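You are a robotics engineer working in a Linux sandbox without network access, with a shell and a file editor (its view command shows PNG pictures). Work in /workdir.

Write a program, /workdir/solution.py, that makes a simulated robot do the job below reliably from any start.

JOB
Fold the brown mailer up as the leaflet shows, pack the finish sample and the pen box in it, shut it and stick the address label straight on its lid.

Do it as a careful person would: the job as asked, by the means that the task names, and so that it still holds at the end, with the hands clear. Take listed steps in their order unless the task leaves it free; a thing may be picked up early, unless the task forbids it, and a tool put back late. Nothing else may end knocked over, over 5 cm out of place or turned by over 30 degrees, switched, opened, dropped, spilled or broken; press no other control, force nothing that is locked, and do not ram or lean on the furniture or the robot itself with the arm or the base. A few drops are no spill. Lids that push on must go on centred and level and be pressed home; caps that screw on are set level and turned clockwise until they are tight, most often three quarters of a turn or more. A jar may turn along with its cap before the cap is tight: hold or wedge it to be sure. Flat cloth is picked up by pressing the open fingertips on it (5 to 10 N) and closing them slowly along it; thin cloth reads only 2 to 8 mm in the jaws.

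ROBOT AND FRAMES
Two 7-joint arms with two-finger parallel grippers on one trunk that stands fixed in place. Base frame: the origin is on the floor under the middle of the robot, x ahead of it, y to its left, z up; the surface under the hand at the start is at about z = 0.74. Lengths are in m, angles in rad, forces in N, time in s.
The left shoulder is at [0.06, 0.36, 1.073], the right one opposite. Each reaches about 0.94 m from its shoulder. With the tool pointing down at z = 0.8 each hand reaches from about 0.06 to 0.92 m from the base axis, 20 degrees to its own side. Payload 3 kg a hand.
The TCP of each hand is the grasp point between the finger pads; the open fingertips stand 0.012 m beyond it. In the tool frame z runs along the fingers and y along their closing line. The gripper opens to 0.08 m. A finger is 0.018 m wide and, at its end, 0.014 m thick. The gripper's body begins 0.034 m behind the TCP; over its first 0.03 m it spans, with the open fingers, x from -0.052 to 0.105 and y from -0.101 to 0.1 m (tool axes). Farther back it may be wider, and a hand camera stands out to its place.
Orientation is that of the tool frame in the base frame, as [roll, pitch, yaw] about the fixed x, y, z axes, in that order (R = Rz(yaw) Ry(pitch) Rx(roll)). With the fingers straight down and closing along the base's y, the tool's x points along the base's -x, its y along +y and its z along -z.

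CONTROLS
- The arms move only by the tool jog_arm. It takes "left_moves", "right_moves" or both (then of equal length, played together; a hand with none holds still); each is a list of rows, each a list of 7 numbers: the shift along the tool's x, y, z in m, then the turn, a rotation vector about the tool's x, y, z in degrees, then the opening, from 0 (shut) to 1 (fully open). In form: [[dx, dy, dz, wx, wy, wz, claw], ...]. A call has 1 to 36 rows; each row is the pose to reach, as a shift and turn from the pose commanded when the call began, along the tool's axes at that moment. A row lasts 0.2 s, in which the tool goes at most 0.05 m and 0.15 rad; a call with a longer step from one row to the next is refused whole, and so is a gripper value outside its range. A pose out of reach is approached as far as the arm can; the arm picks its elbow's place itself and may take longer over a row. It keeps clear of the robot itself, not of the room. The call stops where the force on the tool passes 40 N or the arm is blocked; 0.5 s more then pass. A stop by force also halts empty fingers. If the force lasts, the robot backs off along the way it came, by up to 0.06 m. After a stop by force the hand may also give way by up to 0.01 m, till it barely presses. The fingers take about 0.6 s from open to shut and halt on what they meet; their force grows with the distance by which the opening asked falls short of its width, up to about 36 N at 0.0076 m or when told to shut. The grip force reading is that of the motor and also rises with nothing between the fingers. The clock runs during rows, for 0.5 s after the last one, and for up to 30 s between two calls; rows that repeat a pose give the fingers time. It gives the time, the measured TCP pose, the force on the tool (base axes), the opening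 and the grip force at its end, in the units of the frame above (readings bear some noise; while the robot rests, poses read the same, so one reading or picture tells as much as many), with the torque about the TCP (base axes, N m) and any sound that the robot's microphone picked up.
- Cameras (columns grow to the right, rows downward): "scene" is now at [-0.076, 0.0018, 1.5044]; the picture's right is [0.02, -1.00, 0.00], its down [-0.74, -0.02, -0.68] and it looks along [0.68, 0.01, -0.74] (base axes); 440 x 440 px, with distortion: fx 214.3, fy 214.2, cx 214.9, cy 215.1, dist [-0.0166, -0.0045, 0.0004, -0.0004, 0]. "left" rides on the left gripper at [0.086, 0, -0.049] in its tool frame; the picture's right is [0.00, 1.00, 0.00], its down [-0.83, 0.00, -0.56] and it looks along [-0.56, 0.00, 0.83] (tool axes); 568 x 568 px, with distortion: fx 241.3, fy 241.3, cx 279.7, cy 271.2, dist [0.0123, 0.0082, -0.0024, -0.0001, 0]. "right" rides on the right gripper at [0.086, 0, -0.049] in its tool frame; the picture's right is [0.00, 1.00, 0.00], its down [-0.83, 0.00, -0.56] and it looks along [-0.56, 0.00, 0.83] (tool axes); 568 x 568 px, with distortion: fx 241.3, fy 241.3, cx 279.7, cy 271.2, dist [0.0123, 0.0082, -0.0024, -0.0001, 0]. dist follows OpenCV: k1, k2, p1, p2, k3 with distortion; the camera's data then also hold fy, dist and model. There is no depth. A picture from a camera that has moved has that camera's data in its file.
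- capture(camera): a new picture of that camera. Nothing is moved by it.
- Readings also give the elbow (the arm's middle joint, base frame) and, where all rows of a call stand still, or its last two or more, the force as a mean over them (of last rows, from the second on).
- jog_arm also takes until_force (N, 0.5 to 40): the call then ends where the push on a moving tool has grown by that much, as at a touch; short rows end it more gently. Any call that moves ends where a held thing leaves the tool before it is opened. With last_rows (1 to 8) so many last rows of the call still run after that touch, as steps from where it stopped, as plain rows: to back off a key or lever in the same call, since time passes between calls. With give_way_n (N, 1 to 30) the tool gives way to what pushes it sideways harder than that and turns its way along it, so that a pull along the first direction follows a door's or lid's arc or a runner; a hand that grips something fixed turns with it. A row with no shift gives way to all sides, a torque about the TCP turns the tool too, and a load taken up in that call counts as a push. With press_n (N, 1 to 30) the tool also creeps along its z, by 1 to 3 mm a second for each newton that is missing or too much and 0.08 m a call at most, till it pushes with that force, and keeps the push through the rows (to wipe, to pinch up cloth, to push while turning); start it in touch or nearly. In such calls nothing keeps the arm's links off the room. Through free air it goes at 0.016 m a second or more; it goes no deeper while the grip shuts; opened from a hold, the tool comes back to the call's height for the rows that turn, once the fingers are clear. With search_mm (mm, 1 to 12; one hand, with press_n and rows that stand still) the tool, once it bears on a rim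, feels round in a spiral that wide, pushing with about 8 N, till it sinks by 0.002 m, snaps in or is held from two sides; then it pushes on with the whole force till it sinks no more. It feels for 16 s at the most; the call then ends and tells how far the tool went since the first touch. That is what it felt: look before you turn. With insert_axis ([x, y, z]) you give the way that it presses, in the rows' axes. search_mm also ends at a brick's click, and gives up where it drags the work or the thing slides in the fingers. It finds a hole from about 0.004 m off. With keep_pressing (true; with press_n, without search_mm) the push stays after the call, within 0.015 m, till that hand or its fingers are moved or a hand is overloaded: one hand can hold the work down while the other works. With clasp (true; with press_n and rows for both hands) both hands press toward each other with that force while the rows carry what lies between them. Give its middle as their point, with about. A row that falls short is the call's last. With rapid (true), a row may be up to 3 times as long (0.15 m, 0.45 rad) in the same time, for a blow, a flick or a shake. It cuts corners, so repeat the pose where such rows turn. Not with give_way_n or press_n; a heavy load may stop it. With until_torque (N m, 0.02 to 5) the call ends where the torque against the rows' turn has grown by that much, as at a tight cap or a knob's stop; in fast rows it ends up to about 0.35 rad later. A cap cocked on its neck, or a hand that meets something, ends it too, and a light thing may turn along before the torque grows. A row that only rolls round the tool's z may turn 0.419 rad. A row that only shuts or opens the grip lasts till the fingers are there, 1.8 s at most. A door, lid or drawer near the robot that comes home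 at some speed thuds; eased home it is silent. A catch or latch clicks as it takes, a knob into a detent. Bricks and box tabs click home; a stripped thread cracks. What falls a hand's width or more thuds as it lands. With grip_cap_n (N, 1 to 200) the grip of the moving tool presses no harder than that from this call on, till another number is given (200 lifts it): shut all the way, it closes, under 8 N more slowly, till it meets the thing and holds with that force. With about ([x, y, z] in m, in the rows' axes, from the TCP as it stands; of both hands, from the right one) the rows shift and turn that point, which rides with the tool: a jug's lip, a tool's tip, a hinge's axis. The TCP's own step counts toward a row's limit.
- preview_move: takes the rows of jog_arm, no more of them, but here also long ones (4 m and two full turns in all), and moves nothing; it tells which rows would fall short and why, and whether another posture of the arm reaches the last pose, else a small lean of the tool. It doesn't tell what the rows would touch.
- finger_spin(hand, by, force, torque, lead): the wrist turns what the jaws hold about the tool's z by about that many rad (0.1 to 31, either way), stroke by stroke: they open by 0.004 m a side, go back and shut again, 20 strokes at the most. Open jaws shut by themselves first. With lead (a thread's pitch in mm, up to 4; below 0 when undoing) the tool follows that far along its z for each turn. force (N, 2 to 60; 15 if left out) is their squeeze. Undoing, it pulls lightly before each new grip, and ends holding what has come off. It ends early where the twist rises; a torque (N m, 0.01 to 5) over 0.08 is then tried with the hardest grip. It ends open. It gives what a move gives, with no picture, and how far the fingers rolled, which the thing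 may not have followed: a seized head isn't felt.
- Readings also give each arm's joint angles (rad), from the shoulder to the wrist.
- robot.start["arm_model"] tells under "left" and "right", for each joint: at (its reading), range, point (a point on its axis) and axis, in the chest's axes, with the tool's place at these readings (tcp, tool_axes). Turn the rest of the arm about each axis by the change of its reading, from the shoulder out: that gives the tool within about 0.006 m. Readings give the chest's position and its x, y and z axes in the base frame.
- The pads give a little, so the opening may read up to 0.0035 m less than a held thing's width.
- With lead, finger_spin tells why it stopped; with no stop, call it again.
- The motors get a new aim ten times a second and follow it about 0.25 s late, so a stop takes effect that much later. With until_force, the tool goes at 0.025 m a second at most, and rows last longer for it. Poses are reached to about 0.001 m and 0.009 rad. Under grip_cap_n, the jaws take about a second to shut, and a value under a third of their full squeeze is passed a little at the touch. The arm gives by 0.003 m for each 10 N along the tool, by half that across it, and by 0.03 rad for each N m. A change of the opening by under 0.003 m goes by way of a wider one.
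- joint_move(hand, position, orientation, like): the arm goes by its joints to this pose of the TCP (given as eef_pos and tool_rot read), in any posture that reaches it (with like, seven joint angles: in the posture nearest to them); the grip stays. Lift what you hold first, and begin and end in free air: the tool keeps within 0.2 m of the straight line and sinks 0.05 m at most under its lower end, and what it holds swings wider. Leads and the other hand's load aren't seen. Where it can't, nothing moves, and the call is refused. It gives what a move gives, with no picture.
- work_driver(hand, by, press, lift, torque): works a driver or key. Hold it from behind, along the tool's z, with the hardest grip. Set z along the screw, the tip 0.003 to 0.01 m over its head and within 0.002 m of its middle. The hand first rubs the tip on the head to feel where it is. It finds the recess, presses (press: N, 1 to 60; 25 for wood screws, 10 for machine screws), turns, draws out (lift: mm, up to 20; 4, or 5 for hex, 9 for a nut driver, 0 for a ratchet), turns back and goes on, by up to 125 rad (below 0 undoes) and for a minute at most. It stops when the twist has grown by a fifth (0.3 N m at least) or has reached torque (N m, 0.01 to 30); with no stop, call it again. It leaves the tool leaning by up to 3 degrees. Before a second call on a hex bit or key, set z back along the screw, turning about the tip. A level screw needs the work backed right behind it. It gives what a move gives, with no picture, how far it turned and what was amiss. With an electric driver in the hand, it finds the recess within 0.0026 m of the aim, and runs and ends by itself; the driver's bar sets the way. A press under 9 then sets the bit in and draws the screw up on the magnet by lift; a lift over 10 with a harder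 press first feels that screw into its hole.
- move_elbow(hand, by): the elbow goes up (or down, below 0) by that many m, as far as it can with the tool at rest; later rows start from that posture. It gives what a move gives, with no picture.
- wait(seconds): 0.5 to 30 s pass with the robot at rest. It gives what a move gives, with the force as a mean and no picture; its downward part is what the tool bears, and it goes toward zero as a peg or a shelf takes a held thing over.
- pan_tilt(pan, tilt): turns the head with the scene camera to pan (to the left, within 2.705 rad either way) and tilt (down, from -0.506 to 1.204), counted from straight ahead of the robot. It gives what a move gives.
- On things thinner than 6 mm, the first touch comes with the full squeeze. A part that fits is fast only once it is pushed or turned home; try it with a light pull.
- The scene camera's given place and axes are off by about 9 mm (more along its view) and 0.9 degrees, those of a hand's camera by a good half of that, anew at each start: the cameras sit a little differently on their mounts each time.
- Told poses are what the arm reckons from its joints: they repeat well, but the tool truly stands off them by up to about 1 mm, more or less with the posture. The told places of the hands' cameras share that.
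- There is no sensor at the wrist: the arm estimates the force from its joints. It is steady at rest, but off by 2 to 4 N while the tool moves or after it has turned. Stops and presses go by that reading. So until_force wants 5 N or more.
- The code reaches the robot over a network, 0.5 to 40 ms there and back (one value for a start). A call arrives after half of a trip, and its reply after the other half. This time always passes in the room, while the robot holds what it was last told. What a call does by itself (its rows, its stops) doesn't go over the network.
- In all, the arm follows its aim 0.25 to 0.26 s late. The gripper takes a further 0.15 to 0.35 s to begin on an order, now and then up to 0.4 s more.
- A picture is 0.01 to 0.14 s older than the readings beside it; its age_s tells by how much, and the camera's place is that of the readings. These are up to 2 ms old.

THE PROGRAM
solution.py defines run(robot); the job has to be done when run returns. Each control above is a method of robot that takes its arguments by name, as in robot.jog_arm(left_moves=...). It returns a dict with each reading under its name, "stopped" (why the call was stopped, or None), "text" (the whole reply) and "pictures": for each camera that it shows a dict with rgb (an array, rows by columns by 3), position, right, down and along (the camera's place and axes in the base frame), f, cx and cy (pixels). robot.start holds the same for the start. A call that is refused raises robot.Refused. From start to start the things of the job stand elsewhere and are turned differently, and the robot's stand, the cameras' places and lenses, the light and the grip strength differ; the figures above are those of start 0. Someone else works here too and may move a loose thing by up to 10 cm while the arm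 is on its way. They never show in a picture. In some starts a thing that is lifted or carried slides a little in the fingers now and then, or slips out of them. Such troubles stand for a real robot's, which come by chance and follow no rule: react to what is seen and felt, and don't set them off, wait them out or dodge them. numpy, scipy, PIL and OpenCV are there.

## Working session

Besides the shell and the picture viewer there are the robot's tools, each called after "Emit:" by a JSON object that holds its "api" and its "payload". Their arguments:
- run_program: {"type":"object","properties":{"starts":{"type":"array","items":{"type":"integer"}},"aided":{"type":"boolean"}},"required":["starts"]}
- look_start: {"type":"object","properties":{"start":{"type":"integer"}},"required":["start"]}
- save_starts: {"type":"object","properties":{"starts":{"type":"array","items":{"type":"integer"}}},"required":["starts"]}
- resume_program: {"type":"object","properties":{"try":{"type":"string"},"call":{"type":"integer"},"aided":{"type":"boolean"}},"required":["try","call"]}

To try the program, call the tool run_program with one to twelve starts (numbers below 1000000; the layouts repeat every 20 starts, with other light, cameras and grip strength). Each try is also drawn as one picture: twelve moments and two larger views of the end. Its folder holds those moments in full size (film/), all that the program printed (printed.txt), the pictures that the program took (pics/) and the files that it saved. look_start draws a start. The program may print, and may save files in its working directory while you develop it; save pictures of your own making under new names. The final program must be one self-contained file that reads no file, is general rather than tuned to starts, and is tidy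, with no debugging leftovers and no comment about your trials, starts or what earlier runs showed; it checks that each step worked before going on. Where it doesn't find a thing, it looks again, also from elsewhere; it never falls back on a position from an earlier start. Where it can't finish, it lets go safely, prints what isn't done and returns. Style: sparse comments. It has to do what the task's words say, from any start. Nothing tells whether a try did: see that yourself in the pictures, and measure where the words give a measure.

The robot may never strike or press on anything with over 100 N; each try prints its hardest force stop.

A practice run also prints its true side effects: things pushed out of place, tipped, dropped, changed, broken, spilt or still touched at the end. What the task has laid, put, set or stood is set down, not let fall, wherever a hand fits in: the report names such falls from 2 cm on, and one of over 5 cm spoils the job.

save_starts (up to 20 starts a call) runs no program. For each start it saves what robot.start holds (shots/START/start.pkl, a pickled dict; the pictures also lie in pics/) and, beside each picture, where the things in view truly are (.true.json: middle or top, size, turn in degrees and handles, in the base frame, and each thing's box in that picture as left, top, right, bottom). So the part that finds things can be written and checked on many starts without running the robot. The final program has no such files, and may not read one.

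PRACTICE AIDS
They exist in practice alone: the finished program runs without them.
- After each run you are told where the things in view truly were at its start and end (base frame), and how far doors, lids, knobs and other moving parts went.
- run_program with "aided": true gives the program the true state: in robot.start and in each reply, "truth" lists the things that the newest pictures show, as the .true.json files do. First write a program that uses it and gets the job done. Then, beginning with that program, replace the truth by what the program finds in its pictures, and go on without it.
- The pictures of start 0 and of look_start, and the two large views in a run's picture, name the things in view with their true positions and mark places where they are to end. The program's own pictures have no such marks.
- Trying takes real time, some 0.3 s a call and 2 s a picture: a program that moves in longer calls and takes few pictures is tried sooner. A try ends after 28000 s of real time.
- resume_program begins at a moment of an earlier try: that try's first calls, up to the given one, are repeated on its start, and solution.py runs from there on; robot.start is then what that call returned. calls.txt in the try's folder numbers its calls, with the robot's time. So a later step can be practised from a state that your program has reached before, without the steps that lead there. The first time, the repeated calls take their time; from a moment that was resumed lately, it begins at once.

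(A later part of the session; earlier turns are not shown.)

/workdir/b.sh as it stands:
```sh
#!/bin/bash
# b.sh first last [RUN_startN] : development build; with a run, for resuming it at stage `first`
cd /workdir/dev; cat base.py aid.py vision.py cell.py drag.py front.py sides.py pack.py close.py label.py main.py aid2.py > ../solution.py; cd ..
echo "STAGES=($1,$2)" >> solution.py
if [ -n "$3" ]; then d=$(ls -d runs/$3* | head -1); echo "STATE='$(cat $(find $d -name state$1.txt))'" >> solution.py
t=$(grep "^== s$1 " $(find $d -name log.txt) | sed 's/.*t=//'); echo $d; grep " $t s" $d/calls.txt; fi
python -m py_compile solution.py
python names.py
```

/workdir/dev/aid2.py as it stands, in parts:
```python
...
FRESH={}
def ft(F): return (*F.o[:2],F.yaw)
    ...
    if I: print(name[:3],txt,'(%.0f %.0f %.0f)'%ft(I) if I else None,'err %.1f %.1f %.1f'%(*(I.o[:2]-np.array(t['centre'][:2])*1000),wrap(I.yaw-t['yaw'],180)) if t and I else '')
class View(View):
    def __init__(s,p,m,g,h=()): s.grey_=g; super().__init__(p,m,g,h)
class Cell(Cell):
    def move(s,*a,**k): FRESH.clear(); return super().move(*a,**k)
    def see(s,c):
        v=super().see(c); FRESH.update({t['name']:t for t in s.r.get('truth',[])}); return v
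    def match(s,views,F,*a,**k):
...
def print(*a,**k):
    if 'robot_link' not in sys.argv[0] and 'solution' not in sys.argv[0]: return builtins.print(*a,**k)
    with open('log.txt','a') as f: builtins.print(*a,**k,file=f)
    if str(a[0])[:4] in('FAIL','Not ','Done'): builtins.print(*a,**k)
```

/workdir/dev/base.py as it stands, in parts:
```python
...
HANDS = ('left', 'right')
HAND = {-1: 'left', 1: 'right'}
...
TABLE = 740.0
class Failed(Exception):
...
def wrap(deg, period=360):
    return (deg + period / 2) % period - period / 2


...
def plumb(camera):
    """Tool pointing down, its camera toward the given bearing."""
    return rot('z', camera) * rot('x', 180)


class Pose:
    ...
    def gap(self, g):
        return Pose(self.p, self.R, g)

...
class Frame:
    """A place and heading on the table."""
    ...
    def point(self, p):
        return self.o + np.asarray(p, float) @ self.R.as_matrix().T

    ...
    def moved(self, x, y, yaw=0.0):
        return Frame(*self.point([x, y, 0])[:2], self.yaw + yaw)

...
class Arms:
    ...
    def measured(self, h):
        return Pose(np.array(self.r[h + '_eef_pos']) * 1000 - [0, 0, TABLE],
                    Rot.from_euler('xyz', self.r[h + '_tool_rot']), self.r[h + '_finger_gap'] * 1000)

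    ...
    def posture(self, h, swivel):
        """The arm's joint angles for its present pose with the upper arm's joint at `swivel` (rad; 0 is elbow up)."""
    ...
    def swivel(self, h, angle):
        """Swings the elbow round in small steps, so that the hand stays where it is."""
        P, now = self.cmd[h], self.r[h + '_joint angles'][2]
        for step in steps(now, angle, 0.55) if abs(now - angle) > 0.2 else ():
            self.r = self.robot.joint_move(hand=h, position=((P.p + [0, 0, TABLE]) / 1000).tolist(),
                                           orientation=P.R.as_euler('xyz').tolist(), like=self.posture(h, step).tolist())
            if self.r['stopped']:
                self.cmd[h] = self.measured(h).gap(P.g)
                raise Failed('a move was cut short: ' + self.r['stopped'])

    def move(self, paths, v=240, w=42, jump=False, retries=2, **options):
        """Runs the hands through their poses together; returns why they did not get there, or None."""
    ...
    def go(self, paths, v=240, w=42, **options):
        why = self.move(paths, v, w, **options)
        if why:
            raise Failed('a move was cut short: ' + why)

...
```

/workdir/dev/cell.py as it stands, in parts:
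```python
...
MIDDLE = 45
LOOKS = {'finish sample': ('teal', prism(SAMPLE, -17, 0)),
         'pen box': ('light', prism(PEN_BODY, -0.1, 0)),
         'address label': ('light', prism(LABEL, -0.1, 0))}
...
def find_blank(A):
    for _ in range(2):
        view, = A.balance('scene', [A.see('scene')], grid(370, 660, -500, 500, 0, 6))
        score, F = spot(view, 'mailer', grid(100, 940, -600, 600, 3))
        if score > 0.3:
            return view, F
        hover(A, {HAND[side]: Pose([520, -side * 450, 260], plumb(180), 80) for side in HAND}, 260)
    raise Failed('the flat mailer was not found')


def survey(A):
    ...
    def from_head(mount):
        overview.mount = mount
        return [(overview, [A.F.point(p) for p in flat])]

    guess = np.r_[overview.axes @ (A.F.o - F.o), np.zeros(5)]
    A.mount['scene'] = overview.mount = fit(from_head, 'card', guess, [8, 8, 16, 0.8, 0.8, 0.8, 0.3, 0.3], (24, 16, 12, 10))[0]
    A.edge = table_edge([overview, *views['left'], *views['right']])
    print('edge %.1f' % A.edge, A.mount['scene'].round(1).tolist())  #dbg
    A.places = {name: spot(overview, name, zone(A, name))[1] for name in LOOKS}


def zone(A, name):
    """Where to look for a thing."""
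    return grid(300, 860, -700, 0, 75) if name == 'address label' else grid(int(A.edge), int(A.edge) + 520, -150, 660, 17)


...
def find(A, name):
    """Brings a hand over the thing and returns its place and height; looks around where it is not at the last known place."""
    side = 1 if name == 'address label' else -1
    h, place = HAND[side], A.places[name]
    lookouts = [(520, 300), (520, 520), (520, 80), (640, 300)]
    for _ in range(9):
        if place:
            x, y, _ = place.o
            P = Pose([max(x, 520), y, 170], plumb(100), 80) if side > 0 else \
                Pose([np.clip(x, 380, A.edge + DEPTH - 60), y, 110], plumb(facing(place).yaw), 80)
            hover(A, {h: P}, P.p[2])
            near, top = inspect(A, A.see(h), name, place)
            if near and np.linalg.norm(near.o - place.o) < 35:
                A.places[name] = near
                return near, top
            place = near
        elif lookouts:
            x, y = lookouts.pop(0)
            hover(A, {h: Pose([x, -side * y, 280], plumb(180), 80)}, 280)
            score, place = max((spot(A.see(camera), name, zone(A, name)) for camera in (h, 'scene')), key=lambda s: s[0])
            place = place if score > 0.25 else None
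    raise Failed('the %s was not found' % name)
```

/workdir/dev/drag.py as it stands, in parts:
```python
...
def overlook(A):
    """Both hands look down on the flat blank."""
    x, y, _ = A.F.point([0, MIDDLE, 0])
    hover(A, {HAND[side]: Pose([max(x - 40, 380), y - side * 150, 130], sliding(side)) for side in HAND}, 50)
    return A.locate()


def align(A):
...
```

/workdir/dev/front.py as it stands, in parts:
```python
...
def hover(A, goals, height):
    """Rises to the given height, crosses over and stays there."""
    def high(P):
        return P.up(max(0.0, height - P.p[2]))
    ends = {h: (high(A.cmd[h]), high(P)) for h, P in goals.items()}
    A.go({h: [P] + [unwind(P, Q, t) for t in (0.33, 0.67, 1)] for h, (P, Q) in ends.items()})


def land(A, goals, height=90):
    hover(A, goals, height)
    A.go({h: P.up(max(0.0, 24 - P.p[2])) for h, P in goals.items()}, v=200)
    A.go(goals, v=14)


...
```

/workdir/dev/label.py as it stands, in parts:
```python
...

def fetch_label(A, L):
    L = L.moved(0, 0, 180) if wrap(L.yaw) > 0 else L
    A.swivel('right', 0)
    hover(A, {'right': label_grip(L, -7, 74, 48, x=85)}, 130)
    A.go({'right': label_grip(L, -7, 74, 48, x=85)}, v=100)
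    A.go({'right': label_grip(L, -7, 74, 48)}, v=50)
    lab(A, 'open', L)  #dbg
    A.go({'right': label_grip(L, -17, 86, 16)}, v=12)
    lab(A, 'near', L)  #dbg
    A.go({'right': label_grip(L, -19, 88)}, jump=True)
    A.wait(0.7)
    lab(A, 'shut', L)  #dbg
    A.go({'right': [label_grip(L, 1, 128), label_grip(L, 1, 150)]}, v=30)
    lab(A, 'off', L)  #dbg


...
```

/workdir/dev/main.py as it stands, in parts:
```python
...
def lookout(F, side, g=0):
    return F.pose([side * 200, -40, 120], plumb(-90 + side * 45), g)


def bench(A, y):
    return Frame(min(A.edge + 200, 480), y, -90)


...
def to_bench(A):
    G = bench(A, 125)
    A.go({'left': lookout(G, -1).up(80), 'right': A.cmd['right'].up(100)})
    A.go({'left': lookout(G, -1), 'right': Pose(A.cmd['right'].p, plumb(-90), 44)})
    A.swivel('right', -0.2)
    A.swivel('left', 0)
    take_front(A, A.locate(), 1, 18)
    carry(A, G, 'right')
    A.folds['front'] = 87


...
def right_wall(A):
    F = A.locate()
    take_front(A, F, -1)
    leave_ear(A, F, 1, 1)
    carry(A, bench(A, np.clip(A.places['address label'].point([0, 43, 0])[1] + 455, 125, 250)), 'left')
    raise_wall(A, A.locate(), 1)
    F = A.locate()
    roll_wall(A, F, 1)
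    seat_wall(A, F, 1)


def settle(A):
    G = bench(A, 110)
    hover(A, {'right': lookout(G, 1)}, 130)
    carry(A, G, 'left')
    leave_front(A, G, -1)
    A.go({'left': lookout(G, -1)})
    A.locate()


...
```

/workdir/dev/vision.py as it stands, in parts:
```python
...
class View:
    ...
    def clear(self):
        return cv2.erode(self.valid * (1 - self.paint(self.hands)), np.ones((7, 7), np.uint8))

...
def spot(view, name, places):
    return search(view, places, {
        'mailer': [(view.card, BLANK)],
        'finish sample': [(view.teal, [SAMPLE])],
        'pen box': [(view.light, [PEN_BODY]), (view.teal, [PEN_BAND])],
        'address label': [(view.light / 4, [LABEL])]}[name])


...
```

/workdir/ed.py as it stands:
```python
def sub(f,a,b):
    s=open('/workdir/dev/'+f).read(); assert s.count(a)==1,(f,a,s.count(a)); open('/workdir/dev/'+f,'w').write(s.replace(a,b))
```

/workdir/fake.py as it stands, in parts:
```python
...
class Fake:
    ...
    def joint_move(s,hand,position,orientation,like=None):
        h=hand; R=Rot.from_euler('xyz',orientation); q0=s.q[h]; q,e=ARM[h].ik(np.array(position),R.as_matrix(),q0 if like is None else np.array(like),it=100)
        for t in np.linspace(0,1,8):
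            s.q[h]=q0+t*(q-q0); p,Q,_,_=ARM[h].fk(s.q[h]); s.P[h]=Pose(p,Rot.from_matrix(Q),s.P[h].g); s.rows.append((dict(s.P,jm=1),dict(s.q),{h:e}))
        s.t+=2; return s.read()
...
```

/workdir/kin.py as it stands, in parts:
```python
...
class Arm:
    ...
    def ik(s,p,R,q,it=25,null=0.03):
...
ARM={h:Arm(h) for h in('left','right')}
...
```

```bash
cd /workdir && python - <<'E'
from ed import sub
sub('main.py','min(A.edge + 200, 480)','min(A.edge + 207, 480)')
sub('main.py','G = bench(A, 125)','G = bench(A, 110)')
E
./b.sh 0 99; python fake.py 245 600 -400 -100 -s 3 16; python fake.py 295 379 -281 -82 -s 3 16;  python fake.py 295 515 -249 -70 -s 3 16; python fake.py 245 600 -400 -100 -s 3 7 -v -q | grep s7
```

```text
s3 under n=61 r.fin+/table=-1@52
s7 behind n=6 r.body/leaflet=10@4
s7 half n=5 r.body/leaflet=17@0
total 370
s3 under n=61 r.fin+/table=-1@52
s7 behind n=6 r.l6/feeder=11@0
s8 free n=16 r.l6/feeder=9@11
total 368
s3 under n=61 r.fin+/table=-1@52
s7 behind n=6 r.l7/feeder=-10@4 r.pilot/feeder=7@2 r.l6/feeder=9@4
s7 half n=5 r.l7/feeder=2@1 r.l6/feeder=9@1
s7 in n=7 r.l6/feeder=9@0
s8 free n=16 r.l7/feeder=-6@6 r.pilot/feeder=7@7 r.l6/feeder=9@7
total 369
s7 rolled n=20 [0.7,0.3,-0.2,2.6,0.3,0.2,0.2] [1.0,0.5,-0.1,2.3,1.9,0.4,-2.5]
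s7 shut n=9 [0.8,0.3,-0.2,2.7,0.3,0.2,0.2] [1.0,0.5,-0.1,2.3,1.9,0.4,-2.5]
s7 pinch n=13 [0.7,0.4,-0.2,2.6,0.4,0.2,0.1] [1.0,0.5,-0.1,2.3,1.9,0.4,-2.5]
s7 behind n=32 [0.7,0.4,-0.2,2.6,0.4,0.2,0.1] [0.8,0.4,-0.1,2.6,2.2,0.9,0.2]
s7 half n=5 [0.7,0.4,-0.2,2.6,0.4,0.2,0.1] [0.8,0.4,-0.1,2.5,2.1,0.8,0.2]
s7 in n=7 [0.7,0.4,-0.2,2.6,0.4,0.2,0.1] [0.8,0.5,-0.0,2.4,2.1,0.8,0.3]
s7 pinch n=4 [0.7,0.4,-0.2,2.6,0.4,0.2,0.1] [0.8,0.5,-0.0,2.3,2.1,0.8,0.3]
s7 free n=8 [0.7,0.4,-0.2,2.6,0.4,0.2,0.1] [0.7,0.4,-0.1,2.5,2.0,0.9,0.2]
s7 behind n=6 r.body/leaflet=10@4 [0.7,0.4,-0.2,2.6,0.4,0.2,0.1] [0.6,0.7,-0.2,2.0,1.7,0.9,0.6]
s7 half n=5 r.body/leaflet=17@0 [0.7,0.4,-0.2,2.6,0.4,0.2,0.1] [0.6,0.7,-0.1,2.1,1.7,0.9,0.5]
s7 in n=7 [0.7,0.4,-0.2,2.6,0.4,0.2,0.1] [0.6,0.7,-0.1,2.0,1.8,0.8,0.6]
s7 pinch n=4 [0.7,0.4,-0.2,2.6,0.4,0.2,0.1] [0.6,0.7,-0.0,2.1,1.8,0.8,0.6]
s7 z2.0 n=8 [0.7,0.4,-0.2,2.6,0.5,0.1,0.1] [0.6,0.7,-0.0,2.1,1.8,0.8,0.6]
s7 seated n=5 [0.9,0.2,-0.4,2.7,0.3,0.3,0.2] [0.6,0.7,-0.0,2.1,1.8,0.8,0.6]
s7 end n=0 [0.9,0.2,-0.4,2.7,0.3,0.3,0.2] [0.6,0.7,-0.0,2.1,1.8,0.8,0.6]
```

```bash
cd /workdir && python - <<'E'
from ed import sub
sub('main.py','''def bench(A, y):
    return Frame(min(A.edge + 207, 480), y, -90)''','''def bench(A, room):
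    """A place for the mailer, at least that far to the left of the label feeder."""
    return Frame(min(A.edge + 207, 480), np.clip(A.places['address label'].point([0, 43, 0])[1] + room, 105, 250), -90)''')
sub('main.py','''    G = bench(A, 110)
    A.go({'left': lookout(G, -1).up''','''    G = bench(A, 385)
    A.go({'left': lookout(G, -1).up''')
sub('main.py',"bench(A, np.clip(A.places['address label'].point([0, 43, 0])[1] + 455, 125, 250))","bench(A, 455)")
sub('main.py',"G = bench(A, 110)","G = bench(A, 345)")
E
grep -n "yaw) > 0" dev/*.py; ./b.sh 0 99; python fake.py 245 600 -400 -100 -s 3 16; python fake.py 295 379 -281 -82 -s 3 16;  python fake.py 295 515 -249 -70 -s 3 16
```

```text
dev/label.py:12:    L = L.moved(0, 0, 180) if wrap(L.yaw) > 0 else L
s3 under n=61 r.fin+/table=-1@52
s7 behind n=6 r.body/leaflet=10@4
s7 half n=5 r.body/leaflet=17@0
total 370
s3 under n=61 r.fin+/table=-1@52
s7 behind n=6 r.l6/feeder=11@0
s8 free n=16 r.l6/feeder=9@11
total 369
s3 under n=61 r.fin+/table=-1@52
s7 behind n=6 r.l6/feeder=9@3
s8 free n=16 r.l6/feeder=12@6
total 369
```

```bash
cd /workdir && python - <<'E'
from ed import sub
sub('main.py',"A.places['address label'].point([0, 43, 0])[1]","feeder(A)[1]")
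sub('drag.py',"A.places['address label'].point([0, 43, 0])","feeder(A)")
sub('label.py','''def fetch_label(A, L):
    L = L.moved(0, 0, 180) if wrap(L.yaw) > 0 else L
''','''def upright(L):
    """The label's place, its y pointing into the feeder."""
    return L.moved(0, 0, 180) if wrap(L.yaw) > 0 else L


def feeder(A):
    return upright(A.places['address label']).point([0, 43, 0])


def fetch_label(A, L):
    L = upright(L)
''')
E
./b.sh 0 99; python fake.py 245 600 -400 -100 -s 3 16
```

```text
s3 under n=61 r.fin+/table=-1@52
s7 behind n=6 r.body/leaflet=10@4
s7 half n=5 r.body/leaflet=17@0
total 370
```

Emit:
{"api": "run_program", "payload": {"starts": [14,8], "aided": true}}

```text
start 14: the program ran to its end; ended at 268 s after 167 calls; force stops 0; side effects: parcel back is still touched; parcel lid is still touched; parcel right dust is still touched; parcel right back ear is still touched; parcel left side is still touched; parcel left inner is still touched; picture: runs/077_start14/film.png
truly, at the start (base frame, m): brown mailer middle [0.419, 0.04, 0.741], turned -69.0 degrees; finish sample middle [0.464, 0.452, 0.748], turned 156.0 degrees; brown mailer inside top [0.423, 0.041, 0.743], turned -69.0 degrees; pen box middle [0.58, 0.296, 0.748], turned 154.0 degrees; address label middle [0.475, -0.264, 0.815], turned -70.0 degrees; label feeder middle [0.515, -0.249, 0.777], turned -70.0 degrees; brown mailer right inner wall middle [0.482, -0.127, 0.741], turned to -0.0 degrees (shut 90.0, open 0.0); brown mailer right wall top middle [0.47, -0.097, 0.741], turned to -0.0 degrees (shut 90.0, open 0.0); brown mailer right outer wall middle [0.459, -0.066, 0.741], turned to -0.0 degrees (shut 90.0, open 0.0); brown mailer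 right back ear middle [0.53, -0.028, 0.741], turned to 0.0 degrees (shut 90.0, open 0.0); brown mailer left lid wing middle [0.537, 0.184, 0.741], turned to 0.0 degrees (shut 90.0, open 0.0); brown mailer right front ear middle [0.381, -0.084, 0.741], turned to -0.0 degrees (shut 90.0, open 0.0); brown mailer right lid wing middle [0.602, 0.009, 0.741], turned to 0.0 degrees (shut 90.0, open 0.0); brown mailer left back ear middle [0.457, 0.164, 0.741], turned to 0.0 degrees (shut 90.0, open 0.0); brown mailer back wall middle [0.495, 0.068, 0.741], turned to -0.0 degrees (shut 90.0, open 0.0); brown mailer left inner wall middle [0.356, 0.206, 0.741], turned to -0.0 degrees (shut 90.0, open 0.0)
truly, at the end (base frame, m): brown mailer middle [0.48, 0.135, 0.742], turned -90.0 degrees; finish sample middle [0.59, 0.45, 0.748], turned -180.0 degrees; brown mailer inside top [0.484, 0.135, 0.744], turned -90.0 degrees; pen box middle [0.61, 0.449, 0.765], turned -90.0 degrees; address label middle [0.475, -0.264, 0.815], turned -70.0 degrees; brown mailer left front ear middle [0.447, 0.216, 0.772], turned to 89.6 degrees (shut 90.0, open 0.0); brown mailer right back ear middle [0.529, 0.077, 0.771], turned to 172.0 degrees (shut 90.0, open 0.0); brown mailer left outer wall middle [0.48, 0.219, 0.771], turned to 90.1 degrees (shut 90.0, open 0.0); brown mailer left inner wall middle [0.48, 0.212, 0.773], turned to 104.3 degrees (shut 90.0, open 0.0); brown mailer left wall top middle [0.48, 0.215, 0.801], turned to 76.0 degrees (shut 90.0, open 0.0); brown mailer right outer wall middle [0.479, 0.022, 0.744], turned to 0.6 degrees (shut 90.0, open 0.0); brown mailer back wall middle [0.532, 0.135, 0.772], turned to 87.5 degrees (shut 90.0, open 0.0); brown mailer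 right lid wing middle [0.525, 0.042, 0.852], turned to 2.2 degrees (shut 90.0, open 0.0); brown mailer right front ear middle [0.446, 0.057, 0.774], turned to 93.3 degrees (shut 90.0, open 0.0); brown mailer front wall middle [0.424, 0.136, 0.771], turned to 82.0 degrees (shut 90.0, open 0.0); brown mailer left lid wing middle [0.527, 0.229, 0.85], turned to 1.4 degrees (shut 90.0, open 0.0)
truly, parts that move: brown mailer right inner wall turns from 90 (shut) to 0 (open) degrees: -0 at the start, -0 to 1.2 on the way, 0.4 at the end; brown mailer right wall top turns from 90 (shut) to 0 (open) degrees: -0 at the start, -0.5 to 0.7 on the way, 0.4 at the end; brown mailer right outer wall turns from 90 (shut) to 0 (open) degrees: -0 at the start, -1.7 to 2.6 on the way, 0.6 at the end; brown mailer right back ear turns from 90 (shut) to 0 (open) degrees: 0 at the start, -7.5 to 172 on the way, 172 at the end; brown mailer left lid wing turns from 90 (shut) to 0 (open) degrees: 0 at the start, 0 to 2.1 on the way, 1.4 at the end; brown mailer right front ear turns from 90 (shut) to 0 (open) degrees: -0 at the start, -0.4 to 172 on the way, 93.3 at the end; brown mailer right lid wing turns from 90 (shut) to 0 (open) degrees: 0 at the start, -1.4 to 2.9 on the way, 2.2 at the end; brown mailer left back ear turns from 90 (shut) to 0 (open) degrees: 0 at the start, -1 to 172 on the way, 89.6 at the end
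FAILED the side wall did not click home

start 8: the program crashed; ended at 78 s after 46 calls; force stops 0; side effects: none; picture: runs/077_start8/film.png
truly, at the start (base frame, m): brown mailer middle [0.437, 0.114, 0.741], turned -88.0 degrees; finish sample middle [0.316, 0.323, 0.748], turned -167.0 degrees; brown mailer inside top [0.441, 0.114, 0.743], turned -88.0 degrees; pen box middle [0.512, 0.422, 0.748], turned 5.0 degrees; address label middle [0.455, -0.362, 0.815], turned -57.0 degrees; brown mailer left inner wall middle [0.431, 0.292, 0.741], turned to -0.0 degrees (shut 90.0, open 0.0); brown mailer left wall top middle [0.432, 0.26, 0.741], turned to -0.0 degrees (shut 90.0, open 0.0); brown mailer right inner wall middle [0.442, -0.064, 0.741], turned to -0.0 degrees (shut 90.0, open 0.0); brown mailer left outer wall middle [0.433, 0.227, 0.741], turned to -0.0 degrees (shut 90.0, open 0.0); brown mailer right wall top middle [0.441, -0.032, 0.741], turned to -0.0 degrees (shut 90.0, open 0.0); brown mailer right outer wall middle [0.44, 0.001, 0.741], turned to -0.0 degrees (shut 90.0, open 0.0); brown mailer left front ear middle [0.354, 0.214, 0.741], turned to -0.0 degrees (shut 90.0, open 0.0); brown mailer left back ear middle [0.513, 0.219, 0.741], turned to 0.0 degrees (shut 90.0, open 0.0); brown mailer right back ear middle [0.52, 0.014, 0.741], turned to 0.0 degrees (shut 90.0, open 0.0); brown mailer right front ear middle [0.361, 0.009, 0.741], turned to -0.0 degrees (shut 90.0, open 0.0); brown mailer right lid wing middle [0.6, 0.025, 0.741], turned to 0.0 degrees (shut 90.0, open 0.0)
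truly, at the end (base frame, m): brown mailer middle [0.32, 0.082, 0.742], turned -90.0 degrees; finish sample middle [0.644, 0.45, 0.748], turned 180.0 degrees; brown mailer inside top [0.324, 0.082, 0.743], turned -90.0 degrees; pen box middle [0.665, 0.448, 0.765], turned 89.0 degrees; address label middle [0.455, -0.362, 0.815], turned -57.0 degrees; brown mailer front wall middle [0.239, 0.081, 0.742], turned to 0.1 degrees (shut 90.0, open 0.0); brown mailer lid middle [0.48, 0.083, 0.742], turned to 0.0 degrees (shut 90.0, open 0.0); brown mailer tuck flap middle [0.556, 0.084, 0.742], turned to -0.0 degrees (shut 90.0, open 0.0); brown mailer right front ear middle [0.241, -0.021, 0.742], turned to 0.0 degrees (shut 90.0, open 0.0); brown mailer left lid wing middle [0.48, 0.177, 0.742], turned to 0.0 degrees (shut 90.0, open 0.0); brown mailer back wall middle [0.401, 0.083, 0.742], turned to -0.0 degrees (shut 90.0, open 0.0); brown mailer right lid wing middle [0.481, -0.01, 0.742], turned to 0.0 degrees (shut 90.0, open 0.0); brown mailer right outer wall middle [0.32, -0.031, 0.742], turned to -0.0 degrees (shut 90.0, open 0.0); brown mailer left front ear middle [0.239, 0.184, 0.742], turned to 0.0 degrees (shut 90.0, open 0.0); brown mailer left back ear middle [0.399, 0.185, 0.742], turned to 0.0 degrees (shut 90.0, open 0.0); brown mailer right wall top middle [0.321, -0.064, 0.742], turned to 0.5 degrees (shut 90.0, open 0.0)
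truly, parts that move: brown mailer left inner wall turns from 90 (shut) to 0 (open) degrees: -0 at the start, -0 to 0.4 on the way, 0.3 at the end; brown mailer left wall top turns from 90 (shut) to 0 (open) degrees: -0 at the start, -0.3 to -0 on the way, -0.3 at the end; brown mailer right inner wall turns from 90 (shut) to 0 (open) degrees: -0 at the start, -0 to -0 on the way, -0 at the end; brown mailer left outer wall turns from 90 (shut) to 0 (open) degrees: -0 at the start, -0 to -0 on the way, 0 at the end; brown mailer right wall top turns from 90 (shut) to 0 (open) degrees: -0 at the start, -0 to 0.5 on the way, 0.5 at the end; brown mailer right outer wall turns from 90 (shut) to 0 (open) degrees: -0 at the start, -0.1 to -0 on the way, -0 at the end; brown mailer left front ear turns from 90 (shut) to 0 (open) degrees: -0 at the start, -0 to -0 on the way, 0 at the end; brown mailer left back ear turns from 90 (shut) to 0 (open) degrees: 0 at the start, 0 to 0 on the way, 0 at the end
Traceback (most recent call last):
  File "solution.py", line 1363, in run
    try: trial(robot)
         ~~~~~^^^^^^^
  File "solution.py", line 1361, in trial
    step(A)
    ~~~~^^^
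  File "solution.py", line 1231, in fold_front
    raise_front(A, A.F)
    ~~~~~~~~~~~^^^^^^^^
  File "solution.py", line 749, in raise_front
    A.swivel('left', 0)
    ~~~~~~~~^^^^^^^^^^^
  File "solution.py", line 232, in swivel
    def swivel(s,*a,**k): super().swivel(*a,**k); s.note()
                          ~~~~~~~~~~~~~~^^^^^^^^
  File "solution.py", line 126, in swivel
    self.r = self.robot.joint_move(hand=h, position=((P.p + [0, 0, TABLE]) / 1000).tolist(),
             ~~~~~~~~~~~~~~~~~~~~~^^^^^^^^^^^^^^^^^^^^^^^^^^^^^^^^^^^^^^^^^^^^^^^^^^^^^^^^^^
Refused: it found no way there; nothing moved
```

```bash
cd /workdir; ./lg 077_start8; ./lg 077_start14 | grep "==" ; ./lg 077_start14 5
```

```text
== s0 [0.1,-0.5,0.1,2.7,0.1,1.0,0.1] [0.5,-0.1,0.1,2.3,0.0,1.0,0.6] t=0.0
survey 0.98 [-2.5, 1.8, 1.6, -0.8, 2.1, 4.9, -0.1, -0.1, -0.2, -0.0, -0.7, -1.8, 0.5, 1.7, -0.1, 0.6, 0.2, -0.0, -0.7]
edge 246.7 [-1.3, 4.0, -1.6, -0.4, 0.1, 0.5, -0.0, -0.6]
== s1 [0.1,-0.3,0.2,2.7,0.1,0.8,1.0] [0.6,0.0,0.1,2.3,-0.0,0.8,1.5] t=8.5
add 0.53 0.84 top 75 (456 -361 -57) err 1.2 0.9 0.0
pen 0.48 0.22 top 34 (266 371 111) err -246.4 -50.5 -73.9
fin 0.81 0.99 top 17 (317 322 -167) err 0.9 -0.6 0.1
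carried t=29 M(437 114 1) -88/0  l(0 0 -1|53.4) r(-1 2 2|80.0)
pen 0.61 0.71 top 17 (552 425 -175) err 40.5 3.1 0.1
fin 0.88 0.98 top 17 (645 449 -180) err 0.7 -0.8 -0.3
pen 0.99 0.99 top 17 (513 421 5) err 0.9 -0.8 -0.1
carried t=44 M(437 114 1) -88/0  l(-1 3 0|25.2) r(0 1 2|80.0)
pen 1.11 0.99 top 34 (666 447 89) err 0.6 -0.8 0.4
fin 0.94 0.91 top 17 (645 449 -180) err 0.8 -0.8 -0.0
pen 1.18 0.99 top 34 (665 447 89) err 0.5 -0.5 0.1
== s2 [-2.1,-1.0,1.9,2.1,1.2,1.1,0.7] [0.2,0.0,-0.2,2.5,0.0,0.6,1.4] t=54.8
loc#10 t=58 0.98 d(0.0 -0.2 0.1) err(0.6 0.6 -0.3)
dragged 290 t=70 M(-3 4 2) 0/0  l(-4 6 13|0.0)e(-1 3 4/1) r(-2 3 10|0.0)e(0 3 5/0)
loc#11 t=72 0.95 d(-1.7 3.9 0.3) err(0.3 0.5 0.3)
== s3 [-1.0,-0.5,1.5,2.7,0.8,0.9,-0.0] [0.5,0.1,0.2,2.5,0.3,0.7,0.7] t=72.1
== s0 [-0.1,-0.1,0.0,2.3,0.0,0.8,-0.1] [0.4,-0.1,0.1,2.3,0.0,1.0,0.4] t=0.0
== s1 [0.0,-0.3,0.4,2.6,0.2,0.8,1.1] [0.4,-0.1,0.2,2.4,0.0,0.8,1.4] t=8.4
== s2 [0.3,0.4,-0.4,2.2,0.3,0.6,1.2] [0.2,0.0,0.0,2.5,-0.0,0.6,1.6] t=51.3
== s3 [0.5,-0.1,-0.2,2.8,0.2,0.7,0.5] [0.4,0.1,0.3,2.5,0.3,0.7,0.7] t=73.8
== s4 [0.4,0.7,0.0,1.5,0.2,1.5,-1.2] [-0.3,0.9,1.1,2.5,-2.0,0.6,0.8] t=117.2
== s5 [0.4,-0.0,0.0,2.3,0.1,0.9,-0.8] [-0.5,1.1,1.0,2.0,-1.2,0.8,-0.9] t=167.5
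== s6 [0.2,-0.1,-0.1,2.8,-0.0,0.4,-0.7] [1.0,0.5,-0.1,2.2,1.8,0.4,-2.3] t=185.7
== s7 [-0.2,0.2,0.1,2.5,1.1,1.0,-1.1] [1.0,0.5,-0.1,2.2,1.8,0.4,-2.4] t=227.9
== s5 [0.4,-0.0,0.0,2.3,0.1,0.9,-0.8] [-0.5,1.1,1.0,2.0,-1.2,0.8,-0.9] t=167.5
loc#13 t=174 0.90 d(-1.6 -1.9 0.4) err(0.2 -0.6 0.4)
taken t=184 M(0 -1 2) -0/0 FW=88 ROW=0 l(0 -2 0|0.0) r(-1 2 1|2.9)
carried t=186 M(0 0 2) 0/0  l(0 -2 0|0.0) r(0 0 1|2.9)
== s6 [0.2,-0.1,-0.1,2.8,-0.0,0.4,-0.7] [1.0,0.5,-0.1,2.2,1.8,0.4,-2.3] t=185.7
loc#14 t=186 0.96 d(0.6 -0.4 0.4) err(0.6 -0.4 0.4)
behind t=193 M(-2 0 2) -0/0 BW=76 l(3 -7 1|71.5) r(-1 1 0|2.9)
half t=194 M(-1 1 2) -0/0 LFE=20 l(0 -7 1|71.5) r(1 1 0|2.9)
in t=196 M(-1 0 2) -0/0 LFE=143 l(1 -6 1|71.8) r(-1 1 0|2.9)
pinch t=198 M(-2 0 2) -0/0 LFE=172 l(5 -5 2|4.8) r(-4 1 -1|2.9)
free t=201 M(-1 0 2) -0/0 LFE=94 l(3 -7 0|71.8) r(-1 2 0|2.9)
behind t=203 M(-1 0 2) -0/0  l(2 -7 2|71.8) r(-1 2 1|2.9)
half t=205 M(-1 -1 2) -0/0 BW=86 LBE=25 l(1 -5 1|71.5) r(0 1 0|2.9)
in t=207 M(-1 0 2) -1/0 LBE=134 l(1 -7 2|72.0) r(0 3 1|2.9)
pinch t=209 M(-1 -1 2) -0/0 BW=88 LBE=172 LLW=2 L=11 l(1 -4 0|4.6) r(1 1 1|2.9)
free t=214 M(-1 0 2) -0/0 BW=81 LBE=94 l(3 -6 2|71.5) r(0 3 1|2.9)
beside t=218 M(-1 0 2) -0/0 BW=78 l(3 -3 0|78.0) r(-1 1 1|2.9)
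under t=220 M(-7 -2 25) -0/16 FW=73 ROW=3 l(1 -3 0|78.0) r(-2 3 0|2.9)
down t=222 M(-1 0 2) -0/1 FW=87 LIW=5 LOW=35 LWT=6 ROW=1 l(4 -3 -1|78.0) r(0 2 4|2.9)
up t=223 M(-1 0 2) -0/0 LOW=89 L=5 l(1 -3 0|78.0) r(0 1 1|2.9)
over t=225 M(-1 0 1) -0/0 BW=76 LBE=97 LIW=54 LWT=69 l(2 -4 6|49.2) r(2 3 0|2.9)
off t=228 M(-1 0 2) -0/0 LBE=87 LIW=24 LOW=46 LWT=33 l(2 -2 0|0.0) r(0 2 1|2.9)
== s7 [-0.2,0.2,0.1,2.5,1.1,1.0,-1.1] [1.0,0.5,-0.1,2.2,1.8,0.4,-2.4] t=227.9
loc#15 t=228 0.95 d(-0.1 0.1 -0.1) err(0.5 -0.3 0.3) LIW=17/24
rolled t=233 M(0 0 1) -0/0 BW=76 FW=88 LBE=90 LIW=92 LOW=89 LWT=62 l(2 -5 3|28.6) r(-1 2 1|2.9)
shut t=237 M(-3 0 6) -0/3 BW=77 FW=88 LFE=90 LIW=114 LWT=54 ROW=3 l(1 -3 -2|15.6) r(-1 1 4|2.9)
STOP 239.4 stopped in row 9 (left hand): the force on the tool changed by as much as was asked; the c [] []
pinch t=240 M(0 0 1) -0/0 BW=77 FW=88 LIW=122 ROW=1 l(0 -2 3|10.6) r(0 1 0|2.9)
behind t=249 M(1 0 2) -0/0 BW=79 LWT=59 l(1 -1 3|9.1) r(4 9 -2|72.0)
half t=250 M(0 1 2) 1/0 LIW=120 RFE=19 l(0 -1 4|8.9) r(4 8 -2|71.8)
in t=252 M(1 -1 2) -0/0 RFE=138 l(-1 0 3|8.9) r(4 10 -2|72.0)
pinch t=255 M(0 0 1) 1/0 RFE=172 l(0 -1 4|9.1) r(2 9 1|4.3)
free t=258 M(0 0 2) -0/0 RFE=93 l(1 -1 3|9.1) r(1 8 -2|71.5)
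behind t=260 M(0 0 2) -0/0  l(0 -1 4|9.1) r(1 9 -1|71.5)
half t=261 M(0 -1 1) -0/0 RBE=27 l(0 -1 4|9.1) r(4 11 -1|71.3)
in t=263 M(0 0 2) -0/0 RBE=132 RLW=2 l(-2 -1 4|9.1) r(4 10 -2|71.8)
pinch t=265 M(1 -1 3) -1/1 BW=81 LWT=61 RBE=172 l(0 -1 4|9.1) r(5 11 2|4.8)
STOP 268.4 stopped in row 12 (left hand): the force on the tool changed by as much as was asked; the  [] []
z17.0 t=268 M(1 0 2) -0/1 BW=88 FW=82 LIW=104 LWT=76 l(0 -2 5|9.4) r(4 10 -2|4.3)
FAILED the side wall did not click home
```

```bash
cd /workdir && python - <<'E'
from kin import *
for h in ARM:
    print(ARM[h].rng.tolist())
    for p in ([.58,.36,1.04],[.56,.40,1.02],[.57,.42,1.04]):
        p=np.array(p)*[1,1 if h=='left' else -1,1]
        print(h,ARM[h].ik(p,np.diag([-1,1,-1.]),np.array([0,0,0,2.1,0,1,0.]),it=100,null=0)[0].round(2))
E
python - <<'E'
from ed import sub
sub('base.py','''            self.r = self.robot.joint_move(hand=h, position=((P.p + [0, 0, TABLE]) / 1000).tolist(),
                                           orientation=P.R.as_euler('xyz').tolist(), like=self.posture(h, step).tolist())
            if self.r['stopped']:
                self.cmd[h] = self.measured(h).gap(P.g)
                raise Failed('a move was cut short: ' + self.r['stopped'])
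''','''            self.rejoint(h, self.posture(h, step).tolist())

    def rejoint(self, h, angles):
        """Takes the hand's present pose with other joint angles, if there is a way to them."""
        P = self.cmd[h]
        try:
            self.r = self.robot.joint_move(hand=h, position=((P.p + [0, 0, TABLE]) / 1000).tolist(),
                                           orientation=P.R.as_euler('xyz').tolist(), like=angles)
        except self.robot.Refused:
            print('REFUSED', h, self.r[h + '_joint angles'], np.round(angles, 1))  #dbg
            return
        if self.r['stopped']:
            self.cmd[h] = self.measured(h).gap(P.g)
            raise Failed('a move was cut short: ' + self.r['stopped'])
''')
sub('base.py',"        P, now = self.cmd[h], self.r[h + '_joint angles'][2]\n","        now = self.r[h + '_joint angles'][2]\n")
sub('front.py','''def land(A, goals''','''def parked(side):
    return Pose([580, -side * 400, 300], plumb(180), 80)


def untwist(A, side):
    """Working close to its shoulder can wind an arm up; this unwinds it high above the table."""
    h = HAND[side]
    q = A.r[h + '_joint angles']
    if abs(q[2]) > 0.8 or abs(q[4]) > 1.8:
        hover(A, {h: parked(side)}, 150)
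        A.r = A.robot.move_elbow(hand=h, by=0.3)
        print('untwist', h, q, A.r[h + '_joint angles'])  #dbg
        A.rejoint(h, [-0.1 * side, 0, 0, 2.2, 0, 0.95, -0.1 * side])
        print(A.r[h + '_joint angles'])  #dbg


def land(A, goals''')
sub('cell.py',"Pose([520, -side * 450, 260], plumb(180), 80) for side in HAND}, 260)","parked(side) for side in HAND}, 260)")
sub('cell.py',"    for _ in range(9):\n        if place:","    untwist(A, side)\n    for _ in range(9):\n        if place:")
sub('drag.py',"    x, y, _ = A.F.point([0, MIDDLE, 0])\n","    x, y, _ = A.F.point([0, MIDDLE, 0])\n    hover(A, dict(A.cmd), 50)\n    for side in HAND:\n        untwist(A, side)\n")
sub('cell.py',"    A.places = {name: spot(overview, name, zone(A, name))[1] for name in LOOKS}\n","    A.places = {name: spot(overview, name, zone(A, name))[1] for name in LOOKS}\n    print(*['%s(%.0f %.0f %.0f)' % (n[:3], *ft(P)) for n, P in A.places.items() if P])  #dbg\n")
sub('aid2.py',"    def move(s,*a,**k): FRESH.clear(); return super().move(*a,**k)\n",'''    def move(s,*a,**k):
        FRESH.clear(); w=super().move(*a,**k); watch(s); return w
''')
sub('aid2.py',"class View(View):",'''WAS={}
def watch(A):
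    for t in A.r.get('truth',[]):
        n=t['name']
        if n not in('finish sample','pen box','brown mailer','label feeder'): continue
        p=np.array(t['centre'])*1000-[0,0,TABLE]; P=A.measured('left'); q=P.R.inv().apply(p-P.p)
        held=n[0] in 'fp' and np.linalg.norm(q)<60 and A.cmd['left'].g==0 and P.g>20
        v=np.r_[q,wrap(t['yaw']-P.R.as_euler('xyz',degrees=True)[2]+45,180)-45,t['tilt']] if held else np.r_[p,t['yaw'],t['tilt']]
        o=WAS.get(n)
        if o is None or o[0]!=held or np.abs(wrap(o[1]-v)).max()>(25 if n[0]=='b' else 2.5):
            WAS[n]=held,v
            if o is not None and (n[0]!='b' or A.F and np.linalg.norm(A.F.o-p)>25 and min(A.cmd[h].p[2] for h in HANDS)>100): print('  ',n[:3],'held' if held else 'at','t=%.0f'%A.r['time'],*['%.0f'%x for x in v])
    if A.r.get('heard'): print('   heard',A.r['heard'])
class View(View):''')
E
./b.sh 0 1; grep -n "move_elbow" -r runs/*/calls.txt | head -3
```

```text
[[-2.86234, 2.86234], [-1.72788, 1.72788], [-2.86234, 2.86234], [0.10472, 3.03687], [-2.86234, 2.86234], [-0.57596, 3.12414], [-3.64774, 2.07694]]
left [ 0.   -0.05  0.    2.21  0.    0.98  0.  ]
left [-0.04 -0.08 -0.04  2.3  -0.    0.92 -0.08]
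left [-0.06 -0.07 -0.06  2.23 -0.    0.98 -0.11]
[[-2.86234, 2.86234], [-1.72788, 1.72788], [-2.86234, 2.86234], [0.10472, 3.03687], [-2.86234, 2.86234], [-0.57596, 3.12414], [-3.64774, 2.07694]]
right [-0.   -0.05 -0.    2.21 -0.    0.98  0.  ]
right [-0.04 -0.08 -0.04  2.3  -0.    0.92 -0.08]
right [-0.06 -0.07 -0.06  2.23 -0.    0.98 -0.11]
```

```bash
cd /workdir && python - <<'E'
from ed import sub
sub('front.py','Pose([580, -side * 400, 300]','Pose([590, -side * 360, 290]')
sub('front.py','[-0.1 * side, 0, 0, 2.2, 0, 0.95, -0.1 * side]','[0, 0, 0, 2.15, 0, 1, 0]')
E
./b.sh 0 2; python fake.py 245 600 -400 -100 -s 2 3
```

```text
s3 under n=64 r.fin+/table=-1@55
total 41
```

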